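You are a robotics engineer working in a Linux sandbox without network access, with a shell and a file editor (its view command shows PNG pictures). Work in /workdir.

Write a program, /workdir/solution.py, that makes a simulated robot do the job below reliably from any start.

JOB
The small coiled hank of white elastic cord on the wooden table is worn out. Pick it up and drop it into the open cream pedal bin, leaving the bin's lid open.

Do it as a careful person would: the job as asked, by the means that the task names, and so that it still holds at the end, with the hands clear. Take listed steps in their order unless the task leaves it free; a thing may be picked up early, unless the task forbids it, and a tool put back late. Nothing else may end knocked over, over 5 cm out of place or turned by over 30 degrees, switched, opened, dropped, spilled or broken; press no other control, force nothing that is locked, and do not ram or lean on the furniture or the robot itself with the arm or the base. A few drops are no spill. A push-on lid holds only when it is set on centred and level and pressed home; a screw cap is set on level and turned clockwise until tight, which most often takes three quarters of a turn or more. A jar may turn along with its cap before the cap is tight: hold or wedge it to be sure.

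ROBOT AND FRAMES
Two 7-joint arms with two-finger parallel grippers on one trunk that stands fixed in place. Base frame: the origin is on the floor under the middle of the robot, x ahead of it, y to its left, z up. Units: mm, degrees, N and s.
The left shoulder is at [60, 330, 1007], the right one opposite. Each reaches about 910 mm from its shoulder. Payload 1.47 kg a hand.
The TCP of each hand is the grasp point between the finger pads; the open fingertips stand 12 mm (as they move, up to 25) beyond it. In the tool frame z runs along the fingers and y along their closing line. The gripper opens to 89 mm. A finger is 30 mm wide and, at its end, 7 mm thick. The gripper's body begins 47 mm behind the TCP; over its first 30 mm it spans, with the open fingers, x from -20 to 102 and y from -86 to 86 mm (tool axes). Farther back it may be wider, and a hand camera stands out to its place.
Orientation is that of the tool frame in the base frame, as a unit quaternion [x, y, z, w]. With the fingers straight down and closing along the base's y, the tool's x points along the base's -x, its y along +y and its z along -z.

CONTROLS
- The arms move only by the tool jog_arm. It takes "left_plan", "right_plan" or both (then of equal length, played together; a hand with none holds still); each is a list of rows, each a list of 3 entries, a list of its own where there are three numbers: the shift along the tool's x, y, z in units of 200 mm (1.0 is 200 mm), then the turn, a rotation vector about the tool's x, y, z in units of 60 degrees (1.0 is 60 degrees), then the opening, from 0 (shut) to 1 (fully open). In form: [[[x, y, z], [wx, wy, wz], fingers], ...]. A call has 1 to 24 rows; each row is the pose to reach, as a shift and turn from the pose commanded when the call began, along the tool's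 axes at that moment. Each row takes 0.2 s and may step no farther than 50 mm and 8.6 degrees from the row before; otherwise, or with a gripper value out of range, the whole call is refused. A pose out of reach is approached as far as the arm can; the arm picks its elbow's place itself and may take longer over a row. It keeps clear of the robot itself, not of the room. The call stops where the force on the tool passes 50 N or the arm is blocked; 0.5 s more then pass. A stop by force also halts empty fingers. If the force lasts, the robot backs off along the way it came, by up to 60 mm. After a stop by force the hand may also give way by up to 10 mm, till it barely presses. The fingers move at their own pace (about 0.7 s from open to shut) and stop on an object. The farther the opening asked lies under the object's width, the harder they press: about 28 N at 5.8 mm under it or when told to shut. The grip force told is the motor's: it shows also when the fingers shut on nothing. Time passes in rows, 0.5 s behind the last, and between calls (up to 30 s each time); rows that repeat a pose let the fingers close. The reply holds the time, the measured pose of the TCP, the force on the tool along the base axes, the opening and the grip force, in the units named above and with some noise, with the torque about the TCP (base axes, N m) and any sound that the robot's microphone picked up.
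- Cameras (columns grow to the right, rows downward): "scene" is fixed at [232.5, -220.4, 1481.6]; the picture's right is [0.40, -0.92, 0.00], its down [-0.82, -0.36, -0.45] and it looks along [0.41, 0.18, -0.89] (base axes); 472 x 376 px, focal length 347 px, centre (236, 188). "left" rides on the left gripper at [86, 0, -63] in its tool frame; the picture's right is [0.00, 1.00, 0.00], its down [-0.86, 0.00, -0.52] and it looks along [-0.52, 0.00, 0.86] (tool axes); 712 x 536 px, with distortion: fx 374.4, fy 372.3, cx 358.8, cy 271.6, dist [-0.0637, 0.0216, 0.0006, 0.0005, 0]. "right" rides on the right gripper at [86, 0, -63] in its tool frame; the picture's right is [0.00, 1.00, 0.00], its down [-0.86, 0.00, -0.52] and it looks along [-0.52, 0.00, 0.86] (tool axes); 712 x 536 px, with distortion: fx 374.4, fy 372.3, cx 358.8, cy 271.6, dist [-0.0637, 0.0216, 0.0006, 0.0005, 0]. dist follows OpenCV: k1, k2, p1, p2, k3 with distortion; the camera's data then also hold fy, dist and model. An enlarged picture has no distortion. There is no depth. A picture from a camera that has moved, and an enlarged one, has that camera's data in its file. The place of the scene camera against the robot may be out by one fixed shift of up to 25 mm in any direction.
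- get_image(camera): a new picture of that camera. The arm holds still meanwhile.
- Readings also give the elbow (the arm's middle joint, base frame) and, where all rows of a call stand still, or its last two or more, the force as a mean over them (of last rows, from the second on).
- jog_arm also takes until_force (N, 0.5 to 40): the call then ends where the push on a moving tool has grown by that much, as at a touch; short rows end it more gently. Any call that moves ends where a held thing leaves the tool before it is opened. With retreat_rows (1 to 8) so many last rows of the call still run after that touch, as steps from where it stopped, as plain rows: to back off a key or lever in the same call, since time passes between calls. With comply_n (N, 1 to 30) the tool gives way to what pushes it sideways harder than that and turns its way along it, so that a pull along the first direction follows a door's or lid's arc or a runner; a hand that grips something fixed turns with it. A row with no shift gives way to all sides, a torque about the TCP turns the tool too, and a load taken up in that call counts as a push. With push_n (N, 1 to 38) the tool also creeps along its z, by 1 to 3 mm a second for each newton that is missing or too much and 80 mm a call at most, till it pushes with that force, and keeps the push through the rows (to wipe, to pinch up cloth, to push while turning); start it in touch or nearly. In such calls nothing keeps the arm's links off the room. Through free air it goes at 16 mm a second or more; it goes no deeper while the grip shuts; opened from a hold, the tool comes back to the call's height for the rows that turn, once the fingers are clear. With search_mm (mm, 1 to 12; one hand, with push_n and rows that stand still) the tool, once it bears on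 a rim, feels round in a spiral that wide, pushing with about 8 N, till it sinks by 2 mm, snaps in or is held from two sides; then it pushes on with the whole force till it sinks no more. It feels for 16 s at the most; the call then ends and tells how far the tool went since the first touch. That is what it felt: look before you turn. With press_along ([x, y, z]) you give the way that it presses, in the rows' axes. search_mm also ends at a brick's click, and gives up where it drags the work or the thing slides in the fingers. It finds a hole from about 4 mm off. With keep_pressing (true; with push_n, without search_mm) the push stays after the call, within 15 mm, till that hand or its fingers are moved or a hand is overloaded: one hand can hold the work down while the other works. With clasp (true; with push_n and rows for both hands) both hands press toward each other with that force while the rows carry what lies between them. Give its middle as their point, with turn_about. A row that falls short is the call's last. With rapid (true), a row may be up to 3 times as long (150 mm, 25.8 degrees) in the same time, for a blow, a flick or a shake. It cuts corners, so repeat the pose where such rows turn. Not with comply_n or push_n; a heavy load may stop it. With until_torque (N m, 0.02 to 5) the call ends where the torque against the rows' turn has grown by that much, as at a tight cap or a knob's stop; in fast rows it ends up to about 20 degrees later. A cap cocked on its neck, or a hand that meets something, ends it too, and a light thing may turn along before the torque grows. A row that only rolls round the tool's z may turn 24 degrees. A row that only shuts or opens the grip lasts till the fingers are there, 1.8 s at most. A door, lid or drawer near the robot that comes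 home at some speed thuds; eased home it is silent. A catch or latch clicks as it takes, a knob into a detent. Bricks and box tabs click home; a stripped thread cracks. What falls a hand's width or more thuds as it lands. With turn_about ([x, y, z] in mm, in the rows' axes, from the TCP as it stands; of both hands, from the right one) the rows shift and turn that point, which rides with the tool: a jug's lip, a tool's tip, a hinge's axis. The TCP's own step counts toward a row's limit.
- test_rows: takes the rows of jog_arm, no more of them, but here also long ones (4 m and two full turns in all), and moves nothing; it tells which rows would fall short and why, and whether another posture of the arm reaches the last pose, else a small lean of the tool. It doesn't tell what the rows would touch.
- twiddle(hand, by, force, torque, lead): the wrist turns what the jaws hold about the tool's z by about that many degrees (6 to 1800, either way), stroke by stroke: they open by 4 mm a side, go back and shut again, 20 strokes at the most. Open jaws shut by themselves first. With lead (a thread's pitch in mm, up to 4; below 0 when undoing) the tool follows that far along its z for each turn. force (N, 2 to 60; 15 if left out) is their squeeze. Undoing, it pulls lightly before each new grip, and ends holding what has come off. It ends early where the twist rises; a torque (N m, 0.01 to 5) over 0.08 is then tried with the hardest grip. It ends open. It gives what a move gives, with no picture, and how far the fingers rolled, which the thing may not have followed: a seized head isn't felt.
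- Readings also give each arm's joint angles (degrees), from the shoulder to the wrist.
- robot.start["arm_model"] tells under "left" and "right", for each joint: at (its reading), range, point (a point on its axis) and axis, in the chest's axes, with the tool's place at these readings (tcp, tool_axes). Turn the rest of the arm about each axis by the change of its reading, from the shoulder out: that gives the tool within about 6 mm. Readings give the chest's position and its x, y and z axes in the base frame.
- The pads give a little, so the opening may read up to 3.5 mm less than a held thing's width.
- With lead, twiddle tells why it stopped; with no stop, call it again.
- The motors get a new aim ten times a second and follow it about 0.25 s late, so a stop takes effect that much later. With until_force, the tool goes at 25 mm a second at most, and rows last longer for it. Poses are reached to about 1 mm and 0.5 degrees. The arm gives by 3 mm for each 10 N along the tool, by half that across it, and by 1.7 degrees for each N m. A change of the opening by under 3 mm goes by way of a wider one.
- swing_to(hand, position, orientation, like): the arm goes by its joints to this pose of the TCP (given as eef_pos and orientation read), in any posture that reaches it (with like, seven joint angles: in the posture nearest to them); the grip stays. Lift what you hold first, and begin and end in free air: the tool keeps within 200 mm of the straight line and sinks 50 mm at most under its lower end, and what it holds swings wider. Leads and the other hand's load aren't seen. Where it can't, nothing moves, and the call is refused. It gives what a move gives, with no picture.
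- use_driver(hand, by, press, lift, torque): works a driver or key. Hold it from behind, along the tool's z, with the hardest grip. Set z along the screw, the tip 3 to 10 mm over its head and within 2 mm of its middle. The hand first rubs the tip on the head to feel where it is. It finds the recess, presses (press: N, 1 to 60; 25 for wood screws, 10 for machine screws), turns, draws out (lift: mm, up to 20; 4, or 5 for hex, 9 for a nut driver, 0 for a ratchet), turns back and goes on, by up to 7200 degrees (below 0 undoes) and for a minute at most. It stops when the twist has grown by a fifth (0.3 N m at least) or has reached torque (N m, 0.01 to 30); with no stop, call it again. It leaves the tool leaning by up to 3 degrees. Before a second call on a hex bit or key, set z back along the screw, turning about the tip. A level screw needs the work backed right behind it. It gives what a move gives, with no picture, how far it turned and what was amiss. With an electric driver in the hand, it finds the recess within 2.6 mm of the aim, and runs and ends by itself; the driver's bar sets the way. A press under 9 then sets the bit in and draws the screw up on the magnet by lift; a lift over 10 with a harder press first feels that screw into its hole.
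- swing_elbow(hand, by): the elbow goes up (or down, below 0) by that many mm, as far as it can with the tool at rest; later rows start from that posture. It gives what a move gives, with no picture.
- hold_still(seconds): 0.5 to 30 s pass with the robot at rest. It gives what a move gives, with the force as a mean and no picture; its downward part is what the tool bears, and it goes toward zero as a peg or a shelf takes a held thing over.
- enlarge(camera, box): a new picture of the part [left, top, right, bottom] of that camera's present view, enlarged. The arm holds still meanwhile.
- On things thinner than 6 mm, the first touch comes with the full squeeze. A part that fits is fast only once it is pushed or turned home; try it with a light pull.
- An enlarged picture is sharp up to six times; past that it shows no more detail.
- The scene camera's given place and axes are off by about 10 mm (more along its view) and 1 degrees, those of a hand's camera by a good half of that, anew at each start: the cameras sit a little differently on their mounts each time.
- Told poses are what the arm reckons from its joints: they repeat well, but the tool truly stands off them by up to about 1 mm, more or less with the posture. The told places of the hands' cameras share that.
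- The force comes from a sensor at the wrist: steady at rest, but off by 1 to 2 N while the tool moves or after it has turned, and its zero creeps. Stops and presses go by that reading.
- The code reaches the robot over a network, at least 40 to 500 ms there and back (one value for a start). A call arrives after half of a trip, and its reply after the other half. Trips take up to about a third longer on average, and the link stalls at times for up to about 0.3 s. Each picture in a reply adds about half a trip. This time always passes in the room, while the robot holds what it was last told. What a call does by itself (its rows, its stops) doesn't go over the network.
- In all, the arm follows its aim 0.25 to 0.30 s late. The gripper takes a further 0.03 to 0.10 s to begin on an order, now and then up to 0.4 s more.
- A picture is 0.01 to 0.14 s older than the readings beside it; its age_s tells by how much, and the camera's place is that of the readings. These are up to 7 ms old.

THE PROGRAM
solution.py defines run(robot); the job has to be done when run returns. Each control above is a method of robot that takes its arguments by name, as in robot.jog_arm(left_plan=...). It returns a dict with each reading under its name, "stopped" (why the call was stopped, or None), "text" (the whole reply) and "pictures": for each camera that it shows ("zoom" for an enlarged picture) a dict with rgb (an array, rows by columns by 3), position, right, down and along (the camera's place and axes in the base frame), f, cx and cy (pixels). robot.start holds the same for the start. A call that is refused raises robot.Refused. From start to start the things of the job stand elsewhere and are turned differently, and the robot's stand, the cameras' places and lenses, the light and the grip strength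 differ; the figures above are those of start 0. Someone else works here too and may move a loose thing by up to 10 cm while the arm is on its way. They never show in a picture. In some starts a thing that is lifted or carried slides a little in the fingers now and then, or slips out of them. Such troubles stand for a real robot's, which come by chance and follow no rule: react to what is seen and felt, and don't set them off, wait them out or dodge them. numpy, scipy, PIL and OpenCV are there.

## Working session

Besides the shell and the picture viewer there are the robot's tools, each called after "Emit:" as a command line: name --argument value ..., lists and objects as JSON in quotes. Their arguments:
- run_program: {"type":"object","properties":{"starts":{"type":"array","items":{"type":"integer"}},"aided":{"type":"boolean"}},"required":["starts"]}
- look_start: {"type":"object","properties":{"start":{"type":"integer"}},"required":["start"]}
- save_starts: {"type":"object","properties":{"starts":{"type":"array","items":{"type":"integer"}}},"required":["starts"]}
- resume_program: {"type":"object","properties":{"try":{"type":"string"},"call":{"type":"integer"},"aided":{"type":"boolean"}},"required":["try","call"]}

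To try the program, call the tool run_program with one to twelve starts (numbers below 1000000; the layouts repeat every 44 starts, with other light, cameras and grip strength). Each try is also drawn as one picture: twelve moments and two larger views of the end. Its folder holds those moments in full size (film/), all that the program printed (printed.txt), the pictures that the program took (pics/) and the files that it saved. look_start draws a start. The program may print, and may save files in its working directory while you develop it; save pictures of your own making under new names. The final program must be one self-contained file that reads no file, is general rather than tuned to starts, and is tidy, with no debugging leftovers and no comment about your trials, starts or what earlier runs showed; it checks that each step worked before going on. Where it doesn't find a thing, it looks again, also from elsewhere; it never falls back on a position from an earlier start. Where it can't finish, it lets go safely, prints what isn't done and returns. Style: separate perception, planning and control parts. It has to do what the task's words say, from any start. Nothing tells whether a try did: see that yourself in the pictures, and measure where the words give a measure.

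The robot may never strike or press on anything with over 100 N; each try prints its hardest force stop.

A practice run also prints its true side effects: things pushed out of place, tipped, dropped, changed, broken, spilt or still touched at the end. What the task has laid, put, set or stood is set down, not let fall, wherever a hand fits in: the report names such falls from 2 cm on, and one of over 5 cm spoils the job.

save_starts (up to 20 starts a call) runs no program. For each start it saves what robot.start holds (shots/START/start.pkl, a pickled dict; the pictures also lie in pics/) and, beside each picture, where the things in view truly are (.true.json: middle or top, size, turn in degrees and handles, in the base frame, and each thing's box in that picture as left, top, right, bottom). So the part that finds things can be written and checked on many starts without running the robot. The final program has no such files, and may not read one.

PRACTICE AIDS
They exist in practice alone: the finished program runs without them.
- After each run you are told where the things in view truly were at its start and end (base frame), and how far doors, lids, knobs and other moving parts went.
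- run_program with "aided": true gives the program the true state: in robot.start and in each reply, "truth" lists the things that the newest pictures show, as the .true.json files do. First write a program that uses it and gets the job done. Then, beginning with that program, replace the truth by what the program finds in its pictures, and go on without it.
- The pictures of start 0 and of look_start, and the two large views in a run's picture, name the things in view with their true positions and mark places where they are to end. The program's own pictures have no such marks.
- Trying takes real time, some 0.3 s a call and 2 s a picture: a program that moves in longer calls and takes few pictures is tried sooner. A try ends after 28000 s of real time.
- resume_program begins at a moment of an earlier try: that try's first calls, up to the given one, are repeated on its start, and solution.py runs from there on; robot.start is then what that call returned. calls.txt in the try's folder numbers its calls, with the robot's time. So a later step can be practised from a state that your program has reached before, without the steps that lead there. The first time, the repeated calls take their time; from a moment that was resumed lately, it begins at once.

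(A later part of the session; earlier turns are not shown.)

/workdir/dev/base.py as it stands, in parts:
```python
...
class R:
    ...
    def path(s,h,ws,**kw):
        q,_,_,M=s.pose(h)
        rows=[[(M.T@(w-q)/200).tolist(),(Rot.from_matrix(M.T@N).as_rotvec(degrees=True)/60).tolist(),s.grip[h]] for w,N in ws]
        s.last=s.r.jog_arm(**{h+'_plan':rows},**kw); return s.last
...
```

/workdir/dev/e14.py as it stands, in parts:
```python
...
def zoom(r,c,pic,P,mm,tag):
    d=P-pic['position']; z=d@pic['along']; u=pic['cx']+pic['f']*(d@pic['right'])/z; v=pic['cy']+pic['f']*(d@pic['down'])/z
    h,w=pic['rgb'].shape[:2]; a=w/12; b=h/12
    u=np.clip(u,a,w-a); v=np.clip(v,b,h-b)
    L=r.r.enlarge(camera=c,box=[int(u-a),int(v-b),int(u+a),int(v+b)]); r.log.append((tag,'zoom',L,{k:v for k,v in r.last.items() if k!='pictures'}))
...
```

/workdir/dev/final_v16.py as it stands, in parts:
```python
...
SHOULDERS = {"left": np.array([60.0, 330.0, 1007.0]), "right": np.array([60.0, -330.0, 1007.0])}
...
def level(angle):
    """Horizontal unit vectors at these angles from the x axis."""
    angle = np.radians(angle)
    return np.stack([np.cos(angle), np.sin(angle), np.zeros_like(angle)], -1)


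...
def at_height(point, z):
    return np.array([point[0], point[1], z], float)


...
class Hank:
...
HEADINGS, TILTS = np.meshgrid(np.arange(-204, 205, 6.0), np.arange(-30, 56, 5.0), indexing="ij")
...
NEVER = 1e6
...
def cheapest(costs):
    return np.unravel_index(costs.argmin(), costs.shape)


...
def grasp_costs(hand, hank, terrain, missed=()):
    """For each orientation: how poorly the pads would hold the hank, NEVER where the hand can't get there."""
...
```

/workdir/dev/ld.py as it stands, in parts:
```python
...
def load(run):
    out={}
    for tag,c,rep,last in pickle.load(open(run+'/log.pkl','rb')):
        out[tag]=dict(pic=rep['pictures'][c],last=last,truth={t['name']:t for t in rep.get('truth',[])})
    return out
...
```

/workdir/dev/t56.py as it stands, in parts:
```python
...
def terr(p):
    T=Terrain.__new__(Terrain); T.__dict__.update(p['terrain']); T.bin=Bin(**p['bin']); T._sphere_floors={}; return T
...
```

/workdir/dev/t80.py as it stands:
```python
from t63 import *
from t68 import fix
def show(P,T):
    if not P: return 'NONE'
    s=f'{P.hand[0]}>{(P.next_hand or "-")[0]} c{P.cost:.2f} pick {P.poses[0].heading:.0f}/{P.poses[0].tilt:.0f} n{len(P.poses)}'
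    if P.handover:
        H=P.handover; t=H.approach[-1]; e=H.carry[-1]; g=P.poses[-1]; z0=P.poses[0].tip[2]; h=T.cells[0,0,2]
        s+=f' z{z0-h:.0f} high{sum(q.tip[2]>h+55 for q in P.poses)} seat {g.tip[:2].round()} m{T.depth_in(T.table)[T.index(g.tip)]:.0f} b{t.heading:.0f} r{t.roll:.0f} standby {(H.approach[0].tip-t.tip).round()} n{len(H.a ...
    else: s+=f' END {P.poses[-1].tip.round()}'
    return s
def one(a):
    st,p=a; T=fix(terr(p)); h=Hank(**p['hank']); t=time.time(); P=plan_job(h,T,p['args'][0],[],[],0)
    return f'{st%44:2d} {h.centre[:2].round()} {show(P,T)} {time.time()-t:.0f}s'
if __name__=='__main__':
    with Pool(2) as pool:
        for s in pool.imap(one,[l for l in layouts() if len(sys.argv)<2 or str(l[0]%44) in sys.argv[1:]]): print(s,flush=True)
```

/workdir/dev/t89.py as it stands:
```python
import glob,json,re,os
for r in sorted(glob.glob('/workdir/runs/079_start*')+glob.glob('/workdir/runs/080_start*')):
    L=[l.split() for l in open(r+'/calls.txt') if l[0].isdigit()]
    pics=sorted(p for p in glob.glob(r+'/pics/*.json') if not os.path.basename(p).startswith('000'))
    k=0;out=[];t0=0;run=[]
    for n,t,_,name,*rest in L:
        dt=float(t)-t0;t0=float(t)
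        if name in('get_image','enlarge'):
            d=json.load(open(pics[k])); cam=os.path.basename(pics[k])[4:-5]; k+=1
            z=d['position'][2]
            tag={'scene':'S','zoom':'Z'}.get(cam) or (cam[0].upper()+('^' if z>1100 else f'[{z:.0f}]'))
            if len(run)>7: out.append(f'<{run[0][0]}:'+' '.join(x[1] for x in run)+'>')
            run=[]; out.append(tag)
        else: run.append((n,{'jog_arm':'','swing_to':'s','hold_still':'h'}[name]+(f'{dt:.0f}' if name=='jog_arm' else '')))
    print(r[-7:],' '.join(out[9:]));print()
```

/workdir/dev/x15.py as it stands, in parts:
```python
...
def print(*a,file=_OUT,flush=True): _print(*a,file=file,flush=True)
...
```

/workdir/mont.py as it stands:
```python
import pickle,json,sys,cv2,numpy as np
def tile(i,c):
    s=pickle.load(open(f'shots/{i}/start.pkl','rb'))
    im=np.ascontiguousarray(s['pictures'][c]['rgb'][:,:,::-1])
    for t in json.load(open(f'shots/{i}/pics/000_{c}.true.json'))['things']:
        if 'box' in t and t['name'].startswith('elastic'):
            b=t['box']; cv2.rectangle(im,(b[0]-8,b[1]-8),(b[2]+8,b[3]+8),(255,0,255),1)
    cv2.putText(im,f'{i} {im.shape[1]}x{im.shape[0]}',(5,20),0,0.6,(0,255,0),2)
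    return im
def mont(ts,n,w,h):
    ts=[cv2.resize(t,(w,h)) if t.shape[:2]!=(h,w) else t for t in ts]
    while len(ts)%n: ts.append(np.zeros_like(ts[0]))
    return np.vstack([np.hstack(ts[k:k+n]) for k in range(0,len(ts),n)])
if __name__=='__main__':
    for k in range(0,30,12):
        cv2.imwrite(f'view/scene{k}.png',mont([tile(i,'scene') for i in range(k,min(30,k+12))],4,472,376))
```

Emit:
run_program --starts '[514,515,516,517,518,519,520,521,522,523,524,525]'

```text
start 514: the program ran to its end; ended at 298 s after 146 calls; force stops 0; side effects: none; picture: runs/085_start514/film.png
truly, at the start (base frame, mm): elastic cord hank middle [711.0, 124.0, 753.0], turned -49.0 degrees; pedal bin middle [738.0, -184.0, 172.0], turned -31.0 degrees
truly, at the end (base frame, mm): elastic cord hank middle [738.0, -234.0, 27.0], turned 2.0 degrees; pedal bin middle [738.0, -184.0, 172.0], turned -31.0 degrees
truly, parts that move: pedal bin lid turns from 0 (shut) to 94 (open) degrees: 94 at the start, 94 to 94 on the way, 94 at the end; left craft cupboard door turns from 0 (shut) to 108 (open) degrees: 0 at the start, 0 to 0 on the way, 0 at the end
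Done: the hank lies in the bin.

start 515: the program ran to its end; ended at 171 s after 97 calls; force stops 0; side effects: none; picture: runs/085_start515/film.png
truly, at the start (base frame, mm): elastic cord hank middle [788.0, 122.0, 753.0], turned 7.0 degrees; pedal bin middle [581.0, -176.0, 172.0], turned 47.0 degrees
truly, at the end (base frame, mm): elastic cord hank middle [581.0, -167.0, 26.0], turned -32.0 degrees; pedal bin middle [581.0, -176.0, 172.0], turned 47.0 degrees
truly, parts that move: pedal bin lid turns from 0 (shut) to 94 (open) degrees: 94 at the start, 94 to 94 on the way, 94 at the end; left craft cupboard door turns from 0 (shut) to 108 (open) degrees: 0 at the start, 0 to 0 on the way, 0 at the end
Done: the hank lies in the bin.

start 516: the program ran to its end; ended at 190 s after 109 calls; force stops 0; side effects: none; picture: runs/085_start516/film.png
truly, at the start (base frame, mm): elastic cord hank middle [701.0, 86.0, 753.0], turned -82.0 degrees; pedal bin middle [365.0, -225.0, 172.0], turned -90.0 degrees; cotton square middle [890.0, -135.0, 763.0], its own corners [[888.0, 11.0, 764.0], [751.0, -125.0, 763.0], [888.0, -267.0, 763.0], [1026.0, -131.0, 763.0]], 100% lying open
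truly, at the end (base frame, mm): elastic cord hank middle [449.0, -280.0, 26.0], turned 16.0 degrees; pedal bin middle [365.0, -225.0, 172.0], turned -90.0 degrees
truly, parts that move: pedal bin lid turns from 0 (shut) to 94 (open) degrees: 94 at the start, 94 to 94 on the way, 94 at the end; left craft cupboard door turns from 0 (shut) to 108 (open) degrees: 0 at the start, 0 to 0 on the way, 0 at the end
Done: the hank lies in the bin.

start 517: the program ran to its end; ended at 174 s after 103 calls; force stops 0; side effects: none; picture: runs/085_start517/film.png
truly, at the start (base frame, mm): elastic cord hank middle [621.0, 21.0, 753.0], turned 24.0 degrees; pedal bin middle [682.0, -133.0, 172.0], turned -39.0 degrees; sponge middle [805.0, -550.0, 816.0]; cotton square middle [890.0, -135.0, 763.0], its own corners [[888.0, 11.0, 764.0], [751.0, -125.0, 763.0], [888.0, -267.0, 763.0], [1026.0, -131.0, 763.0]], 100% lying open; wool pressing mat middle [897.0, -136.0, 756.0], turned -135.0 degrees
truly, at the end (base frame, mm): elastic cord hank middle [624.0, -142.0, 27.0], turned 16.0 degrees; pedal bin middle [682.0, -133.0, 172.0], turned -39.0 degrees
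truly, parts that move: pedal bin lid turns from 0 (shut) to 94 (open) degrees: 94 at the start, 94 to 94 on the way, 94 at the end; left craft cupboard door turns from 0 (shut) to 108 (open) degrees: 0 at the start, 0 to 0 on the way, 0 at the end
Done: the hank lies in the bin.

start 518: the program ran to its end; ended at 316 s after 204 calls; force stops 0; side effects: none; picture: runs/085_start518/film.png
truly, at the start (base frame, mm): elastic cord hank middle [873.0, 161.0, 753.0], turned 72.0 degrees; pedal bin middle [385.0, 103.0, 172.0], turned 41.0 degrees
truly, at the end (base frame, mm): elastic cord hank middle [336.0, 106.0, 27.0], turned 80.0 degrees; pedal bin middle [385.0, 103.0, 172.0], turned 41.0 degrees
truly, parts that move: pedal bin lid turns from 0 (shut) to 94 (open) degrees: 94 at the start, 94 to 94 on the way, 94 at the end
Done: the hank lies in the bin.

start 519: the program ran to its end; ended at 308 s after 154 calls; force stops 0; side effects: none; picture: runs/085_start519/film.png
truly, at the start (base frame, mm): elastic cord hank middle [888.0, 366.0, 753.0], turned -53.0 degrees; pedal bin middle [616.0, -156.0, 172.0], turned 148.0 degrees
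truly, at the end (base frame, mm): elastic cord hank middle [648.0, -171.0, 27.0], turned 115.0 degrees; pedal bin middle [616.0, -156.0, 172.0], turned 148.0 degrees
truly, parts that move: die press lever turns from 0 (shut) to 36 (open) degrees: -0 at the start, -0 to -0 on the way, -0 at the end; pedal bin lid turns from 0 (shut) to 94 (open) degrees: 94 at the start, 94 to 94 on the way, 94 at the end; left craft cupboard door turns from 0 (shut) to 108 (open) degrees: 0 at the start, 0 to 0 on the way, 0 at the end
Done: the hank lies in the bin.

start 520: the program ran to its end; ended at 134 s after 82 calls; force stops 0; side effects: none; picture: runs/085_start520/film.png
truly, at the start (base frame, mm): elastic cord hank middle [854.0, 178.0, 753.0], turned 18.0 degrees; pedal bin middle [473.0, -16.0, 172.0], turned 29.0 degrees
truly, at the end (base frame, mm): elastic cord hank middle [952.0, 192.0, 753.0], turned 24.0 degrees; pedal bin middle [473.0, -16.0, 172.0], turned 29.0 degrees
Not done: putting the hank into the bin, because neither hand has a free way to the hank and on to the bin.

start 521: the program ran to its end; ended at 395 s after 217 calls; force stops 0; side effects: none; picture: runs/085_start521/film.png
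truly, at the start (base frame, mm): elastic cord hank middle [594.0, 176.0, 753.0], turned 160.0 degrees; pedal bin middle [454.0, -216.0, 172.0], turned -175.0 degrees
truly, at the end (base frame, mm): elastic cord hank middle [355.0, -192.0, 27.0], turned -152.0 degrees; pedal bin middle [454.0, -216.0, 172.0], turned -175.0 degrees
truly, parts that move: pedal bin lid turns from 0 (shut) to 94 (open) degrees: 94 at the start, 94 to 94 on the way, 94 at the end
Done: the hank lies in the bin.

start 522: the program ran to its end; ended at 248 s after 114 calls; force stops 0; side effects: none; picture: runs/085_start522/film.png
truly, at the start (base frame, mm): elastic cord hank middle [687.0, -18.0, 753.0], turned 157.0 degrees; pedal bin middle [537.0, -239.0, 172.0], turned 51.0 degrees; sponge middle [805.0, -479.0, 816.0]
truly, at the end (base frame, mm): elastic cord hank middle [538.0, -293.0, 26.0], turned 136.0 degrees; pedal bin middle [537.0, -239.0, 172.0], turned 51.0 degrees
truly, parts that move: pedal bin lid turns from 0 (shut) to 94 (open) degrees: 94 at the start, 94 to 94 on the way, 94 at the end; die press lever turns from 0 (shut) to 36 (open) degrees: -0 at the start, -0 to -0 on the way, -0 at the end; left craft cupboard door turns from 0 (shut) to 108 (open) degrees: 0 at the start, 0 to 0 on the way, 0 at the end
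Done: the hank lies in the bin.

start 523: the program ran to its end; ended at 192 s after 101 calls; force stops 0; side effects: none; picture: runs/085_start523/film.png
truly, at the start (base frame, mm): elastic cord hank middle [751.0, 185.0, 753.0], turned 101.0 degrees; pedal bin middle [337.0, -188.0, 172.0], turned 4.0 degrees; cotton square middle [890.0, -64.0, 763.0], its own corners [[888.0, 81.0, 764.0], [751.0, -54.0, 763.0], [888.0, -196.0, 763.0], [1026.0, -60.0, 763.0]], 100% lying open; wool pressing mat middle [897.0, -65.0, 756.0], turned -135.0 degrees; sponge middle [805.0, -479.0, 816.0]
truly, at the end (base frame, mm): elastic cord hank middle [324.0, -233.0, 26.0], turned 107.0 degrees; pedal bin middle [337.0, -188.0, 172.0], turned 4.0 degrees
truly, parts that move: pedal bin lid turns from 0 (shut) to 94 (open) degrees: 94 at the start, 94 to 94 on the way, 94 at the end; left craft cupboard door turns from 0 (shut) to 108 (open) degrees: 0 at the start, 0 to 0 on the way, 0 at the end
Done: the hank lies in the bin.

start 524: the program ran to its end; ended at 373 s after 210 calls; force stops 0; side effects: none; picture: runs/085_start524/film.png
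truly, at the start (base frame, mm): elastic cord hank middle [915.0, 301.0, 753.0], turned -21.0 degrees; pedal bin middle [325.0, -214.0, 172.0], turned -171.0 degrees; cotton square middle [961.0, -135.0, 763.0], its own corners [[959.0, 11.0, 764.0], [822.0, -125.0, 763.0], [958.0, -267.0, 763.0], [1097.0, -131.0, 763.0]], 100% lying open; wool pressing mat middle [967.0, -136.0, 756.0], turned -135.0 degrees
truly, at the end (base frame, mm): elastic cord hank middle [290.0, -207.0, 26.0], turned 113.0 degrees; pedal bin middle [325.0, -214.0, 172.0], turned -171.0 degrees
truly, parts that move: die press lever turns from 0 (shut) to 36 (open) degrees: -0 at the start, -0 to -0 on the way, -0 at the end; pedal bin lid turns from 0 (shut) to 94 (open) degrees: 94 at the start, 94 to 94 on the way, 94 at the end
Done: the hank lies in the bin.

start 525: the program ran to its end; ended at 410 s after 197 calls; force stops 0; side effects: none; picture: runs/085_start525/film.png
truly, at the start (base frame, mm): elastic cord hank middle [823.0, -27.0, 753.0], turned -122.0 degrees; pedal bin middle [400.0, -240.0, 172.0], turned -144.0 degrees
truly, at the end (base frame, mm): elastic cord hank middle [376.0, -248.0, 26.0], turned -4.0 degrees; pedal bin middle [400.0, -240.0, 172.0], turned -144.0 degrees
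truly, parts that move: pedal bin lid turns from 0 (shut) to 94 (open) degrees: 94 at the start, 94 to 94 on the way, 94 at the end
Done: the hank lies in the bin.
```

View /workdir/runs/085_start520/film.png

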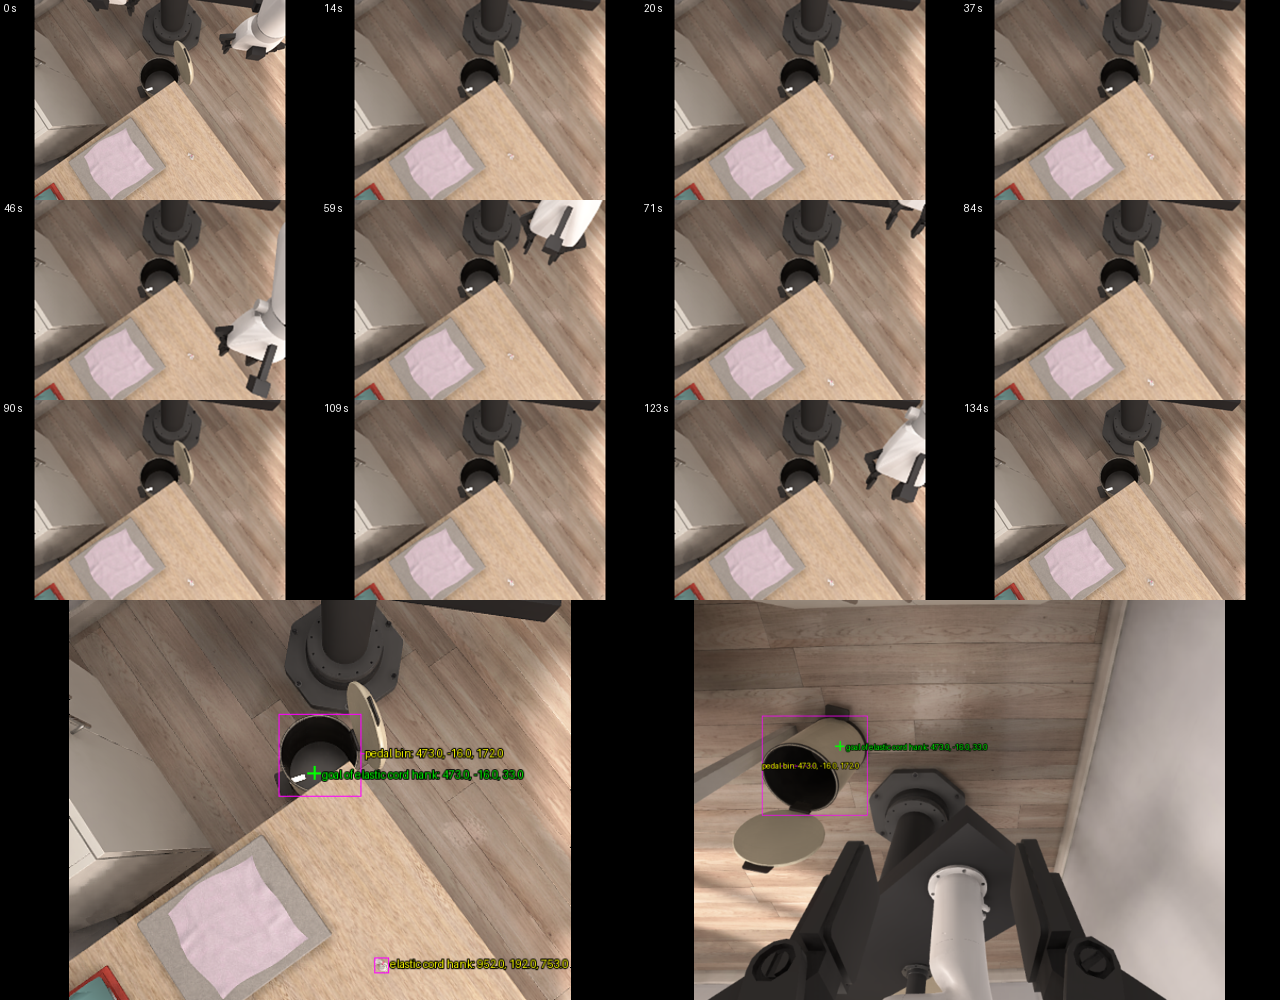

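```bash
cd /workdir && sed -i "s#glob.glob('/workdir/runs/079_start\*')+glob.glob('/workdir/runs/080_start\*')#sum((glob.glob(f'/workdir/runs/{a}_start*') for a in __import__('sys').argv[1:]),[])#" dev/t89.py && python dev/t89.py 085; cat dev/t84.py
```

```text
tart514 L^ L^ L^ L^ L[904] L[852] <48:2 h 1 2 2 2 2 2 2 2 2 2 2 2 2 2 1 2 2 2 2 1 2 2 1 2 1 2 s 2 5 s h> L^ L^ L[885] L[835] <95:2 h 1 2 2 2 2 2 2 2 2 2 2 2 2 2 2 2 3 2 1 2 2 2 6 s 2> S <123:4 11 3 2 1 2 6 1 1 2 1 2 s h> R^ R^ R^ Z

tart515 L^ L^ L^ L^ L[903] L[859] <48:1 h 1 1 1 1 1 1 1 1 1 2 2 1 2 2 4 2 2 2 2 1 5 s 2> S <74:5 11 3 2 1 2 6 1 1 1 1 2 s h> R^ R^ R^ Z

tart516 L^ L^ L^ L^ L[884] L[836] <48:2 h 1 2 1 1 1 1 1 1 1 1 1 1 1 2 1 1 2 1 1 1 1 2 1 1 2 3 2 1 2 2 2 5 s 2> S <85:1 6 11 3 2 1 2 6 1 1 1 1 2 s h> R^ R^ R^ Z

tart517 L^ L^ L^ L^ L[885] L[834] <48:1 h 1 1 1 1 1 1 1 1 1 1 1 1 2 1 1 1 1 1 1 1 4 1 1 2 2 2 5 s 2> S <80:3 11 3 2 1 1 5 1 1 1 1 2 s h> R^ R^ R^ Z

tart518 L^ L^ L^ L^ L[925] L[880] <48:1 h 2 1 1 1 1 1 1 1 1 1 1 1 2 1 1 1 1 1 1 2 1 h 1 1 1 1 2 1 2 s 2 4 s h> L^ L^ L[913] L[865] <98:1 h 1 1 1 1 1 1 1 1 1 1 1 1 1 1 2 1 1 1 1 1 1 1 1 2 1 h 1 2 1 1 2 1 2 s 2 3 s h> L^ L^ L[885] L[835] <152:1 h 1 1 1 1 1 1 1 1 1 1 1 1 1 1 1 2 3 2 1 2 2 2 5 s 1> S <180:5 11 3 2 1 2 6 1 1 1 1 2 s s h> L^ L^ L^ Z

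tart519 L^ L^ L^ L^ L[926] L[878] <48:2 h 1 2 2 1 2 1 2 2 1 2 1 2 2 2 2 1 3 1 h 1 4 2 1 2 1 2 s 2 4 s h> L^ L^ L^ L^ L[902] L[852] <101:2 h 1 2 2 1 2 1 1 2 2 2 2 2 1 2 2 2 1 2 4 2 1 2 2 2 3 s 2> S <131:4 9 3 2 1 2 6 1 1 2 1 2 s h> R^ R^ R^ Z

tart520 L^ L^ L^ L^ L[914] L^ L^ S L^ L^ R^ R^ R^ Z L^ L^ L^ L^

tart521 L^ L^ L^ L^ L[883] L[835] <48:1 h 1 2 1 1 1 1 1 1 1 1 1 1 1 1 1 1 1 1 1 3 1 h 2 4 2 1 2 1 2 s 1 3 s h> L^ L^ L[883] L[836] <98:1 1 2 s 2 3 s h> L^ L^ L[883] L[835] <120:1 h 1 1 1 1 1 1 1 1 1 1 1 1 1 1 2 1 1 1 2 s 2 4 s h> L^ L^ L[886] L[836] <160:1 h 2 2 1 1 1 1 1 1 1 1 1 1 1 1 1 1 1 1 1 2 1 2 2 1 2 2 1 4 s 2> S <193:2 5 6 3 2 1 2 5 1 1 1 1 2 s h> R^ R^ R^ Z

tart522 Z Z Z Z Z R^ R^ R^ R^ L^ L^ L[893] L[844] <60:3 h 1 2 2 2 2 2 2 2 2 2 2 2 2 2 2 2 2 2 1 6 2 2 2 2 2 6 s 2> S <91:6 11 3 2 2 2 6 2 2 2 1 2 s h> R^ R^ R^ Z

tart523 L^ L^ L^ L^ L[884] L[835] <48:2 h 1 2 2 1 2 1 2 1 1 2 1 2 2 1 2 2 2 4 2 1 2 2 2 5 s 2> S <77:2 6 11 3 2 1 3 6 1 1 1 1 2 s h> R^ R^ R^ Z

tart524 Z L^ L^ L^ L^ L[934] L^ L^ L[929] L[880] <56:1 h 1 2 1 1 1 1 1 1 1 1 1 1 1 2 1 2 2 3 h 3 1 2 1 4 s s h> R^ R^ L^ L^ L[926] L[876] <103:1 h 1 1 1 1 1 1 1 1 1 1 1 1 2 1 1 1 1 1 2 1 1 2 h 2 1 2 1 4 s s h> R^ R^ R^ R^ R[888] R[836] <156:1 h 1 1 1 1 1 1 1 1 1 1 1 1 2 2 1 1 1 5 2 1 2 2 1 5 s 1> S <185:2 5 9 3 2 1 2 5 1 1 1 1 2 s s h> R^ R^ R^ Z

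tart525 R^ R^ R^ R^ L^ L^ L[930] L^ L^ R^ R^ R[930] R[882] <72:2 h 1 2 2 1 2 2 2 2 2 2 1 2 2 2 1 2 2 2 3 2 h 1 3 1 1 2 1 2 s 2 4 s h> R^ R^ R^ R^ L^ L^ L[893] L[841] <134:2 h 1 2 2 2 2 2 2 2 2 2 1 2 2 2 2 1 1 2 2 2 1 2 2 1 2 2 2 6 2 1 2 3 2 5 s 2> S <173:1 6 7 3 2 1 2 6 1 1 2 1 3 s h> R^ R^ R^ Z

from t80 import *
import pickle,glob
def fine(p,shut=True):
    A=p.axes; pts=[p.tip+A@(x,y,z) for x in (-15,15) for y in (-25,25) for z in (0,-25,-50)]
    pts+=[p.tip+A@(x,y,z) for x in (-20,20,60,102) for y in (-70,-35,0,35,70) for z in (-72,-102)]
    pts+=[p.tip+A@(50*np.cos(a),50*np.sin(a),z) for a in np.arange(0,6.2,.8) for z in (-135,-170,-205,-240,-272)]
    return np.array(pts)
def one(f):
    p=pickle.load(open(f,'rb'))[0]; T=terr(p); h=Hank(**p['hank']); t=time.time(); P=plan_job(h,T,p['args'][0],[],[],0); dt=time.time()-t
    s=f.split('/')[3][9:]; s=f'{s} L{int(s)%44:2d} {show(P,T)} {dt:.0f}s'
    if P and P.handover:
        g=P.poses[-1].withdrawn(GIVING_BACKOFF); r=retreat_pose(P.hand,P.poses[-1]); w=plan_rise(P.hand,r,T); w=w if len(w)>1 else None; w0=plan_rise(P.hand,P.poses[0],T); s+=f' w0 {len(w0)} '
        s+=f' | st {max(stretch(P.hand,q) for q in P.poses[-4:]):.0f}'
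        if not w: return s+' NO RISE'
        Q=paced([g,r,*w],47); B=P.handover.shutting
        d=[np.linalg.norm(fine(q)[:,None]-fine(B),axis=-1).min() for q in [g]+Q]
        arm=min(gap_between(whole_arm(P.hand,q),arm_spheres(P.next_hand,level_wrist(P.next_hand,B))) for q in Q)
        s+=f' rise n{len(Q)} st {max(stretch(P.hand,q) for q in Q):.0f} d0 {d[0]:.0f} dmin {min(d[1:]):.0f} arm {arm:.0f} '+' '.join(f'{q.tip[2]-g.tip[2]:.0f}:{q.heading:.0f}/{q.tilt:.0f}' for q in Q[:12:3])
    return s
if __name__=='__main__':
    seen={}
    for f in sorted(glob.glob('/workdir/runs/07[456]_*/plans.pkl')): seen[int(f.split('/')[3][9:])%44]=f
    with Pool(2) as pool:
        for s in pool.imap(one,[seen[k] for k in sorted(seen) if len(sys.argv)<2 or str(k) in sys.argv[1:]]): print(s,flush=True)
```

```bash
cd /workdir/dev; cat t80.py | head -20; cat > t90.py <<'EOF'
from t80 import *
import pickle
p=pickle.load(open('/workdir/runs/077_start280/plans.pkl','rb'))[0]; T=terr(p); h0=Hank(**p['hank'])
S=SHOULDERS['left']
for d in range(860,915,5):
    row=[]
    for yaw in range(0,180,30):
        c=at_height(S+d*level(-9.0),753.5); h=Hank(c,yaw,1)
        r=[]
        for ts in (None,c):
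            T.tight_spot=ts; g=grasp_costs('left',h,T)
            r.append('  -   ' if g.min()>=NEVER else f'{g.min():.1f}/{TILTS[cheapest(g)]:.0f}')
        row.append('|'.join(r))
    print(d,'  '.join(row))
EOF
python t90.py
```

```text
from t63 import *
from t68 import fix
def show(P,T):
    if not P: return 'NONE'
    s=f'{P.hand[0]}>{(P.next_hand or "-")[0]} c{P.cost:.2f} pick {P.poses[0].heading:.0f}/{P.poses[0].tilt:.0f} n{len(P.poses)}'
    if P.handover:
        H=P.handover; t=H.approach[-1]; e=H.carry[-1]; g=P.poses[-1]; z0=P.poses[0].tip[2]; h=T.cells[0,0,2]
        s+=f' z{z0-h:.0f} high{sum(q.tip[2]>h+55 for q in P.poses)} seat {g.tip[:2].round()} m{T.depth_in(T.table)[T.index(g.tip)]:.0f} b{t.heading:.0f} r{t.roll:.0f} standby {(H.approach[0].tip-t.tip).round()} n{len(H.approach)} end z{e.tip[2]:.0f} h{e.heading:.0f}'
    else: s+=f' END {P.poses[-1].tip.round()}'
    return s
def one(a):
    st,p=a; T=fix(terr(p)); h=Hank(**p['hank']); t=time.time(); P=plan_job(h,T,p['args'][0],[],[],0)
    return f'{st%44:2d} {h.centre[:2].round()} {show(P,T)} {time.time()-t:.0f}s'
if __name__=='__main__':
    with Pool(2) as pool:
        for s in pool.imap(one,[l for l in layouts() if len(sys.argv)<2 or str(l[0]%44) in sys.argv[1:]]): print(s,flush=True)
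860 1.8/45|1.8/45  1.6/40|1.6/40  2.3/50|2.3/50  4.7/55|4.7/55  3.6/40|3.6/40  3.0/50|3.0/50
865 2.0/45|2.0/45  1.7/45|1.7/45  2.6/50|2.6/50  4.9/55|4.9/55  3.7/45|3.7/45  3.2/50|3.2/50
870 2.3/50|2.3/50  1.9/45|1.9/45  2.8/50|2.8/50  5.3/55|5.3/55  3.9/45|3.9/45  3.5/50|3.5/50
875 2.5/50|2.5/50  2.1/50|2.1/50  3.2/55|3.2/55  5.9/55|5.9/55  4.1/50|4.1/50  3.8/55|3.8/55
880 2.9/55|2.9/55  2.4/50|2.4/50  3.4/55|3.4/55  6.4/55|6.4/55  4.4/50|4.4/50  4.1/55|4.1/55
885 3.7/55|3.7/55  2.8/55|2.8/55  4.2/55|4.2/55  7.0/55|7.0/55  4.8/55|4.8/55  4.9/55|4.9/55
890   -   |  -       -   |  -       -   |  -       -   |  -       -   |  -       -   |  -   
895   -   |  -       -   |  -       -   |  -       -   |  -       -   |  -       -   |  -   
900   -   |  -       -   |  -       -   |  -       -   |  -       -   |  -       -   |  -   
905   -   |  -       -   |  -       -   |  -       -   |  -       -   |  -       -   |  -   
910   -   |  -       -   |  -       -   |  -       -   |  -       -   |  -       -   |  -   
```

```bash
cd /workdir && cmp solution.py runs/085_start525/solution.py && cmp solution.py runs/079_start30/solution.py && echo "same file as tested" && python - <<'EOF'
import glob,sys,cv2
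sys.path.insert(0,'/workdir')
from mont import mont
ts=[]
for r in sorted(glob.glob('/workdir/runs/085_start*')):
    im=cv2.imread(sorted(glob.glob(r+'/pics/*zoom.png'))[-1]); cv2.putText(im,r[-3:],(10,50),0,1.6,(0,255,0),3); ts.append(im)
cv2.imwrite('/workdir/view/final.png',mont(ts,4,360,270))
EOF
```

```text
same file as tested
```

View /workdir/view/final.png

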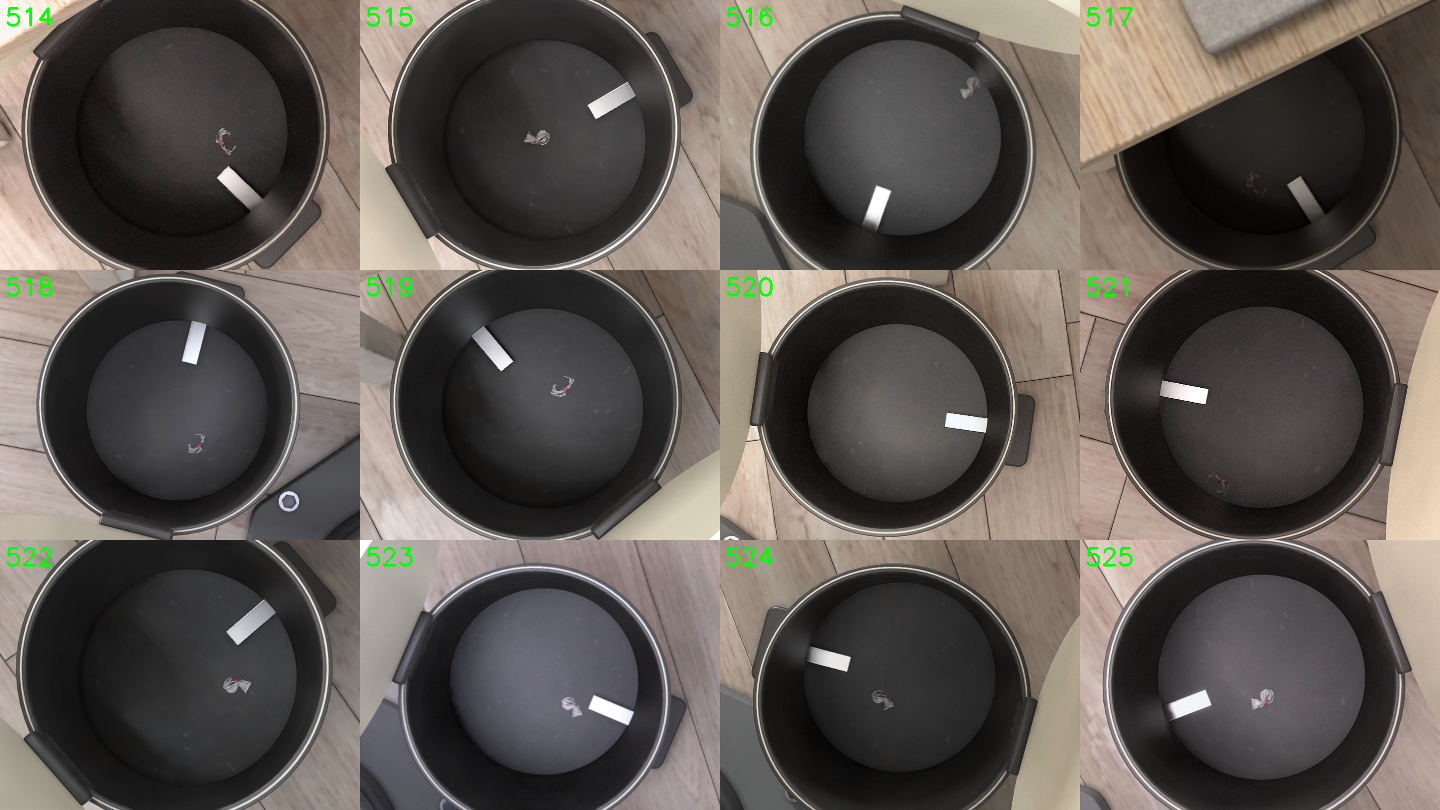

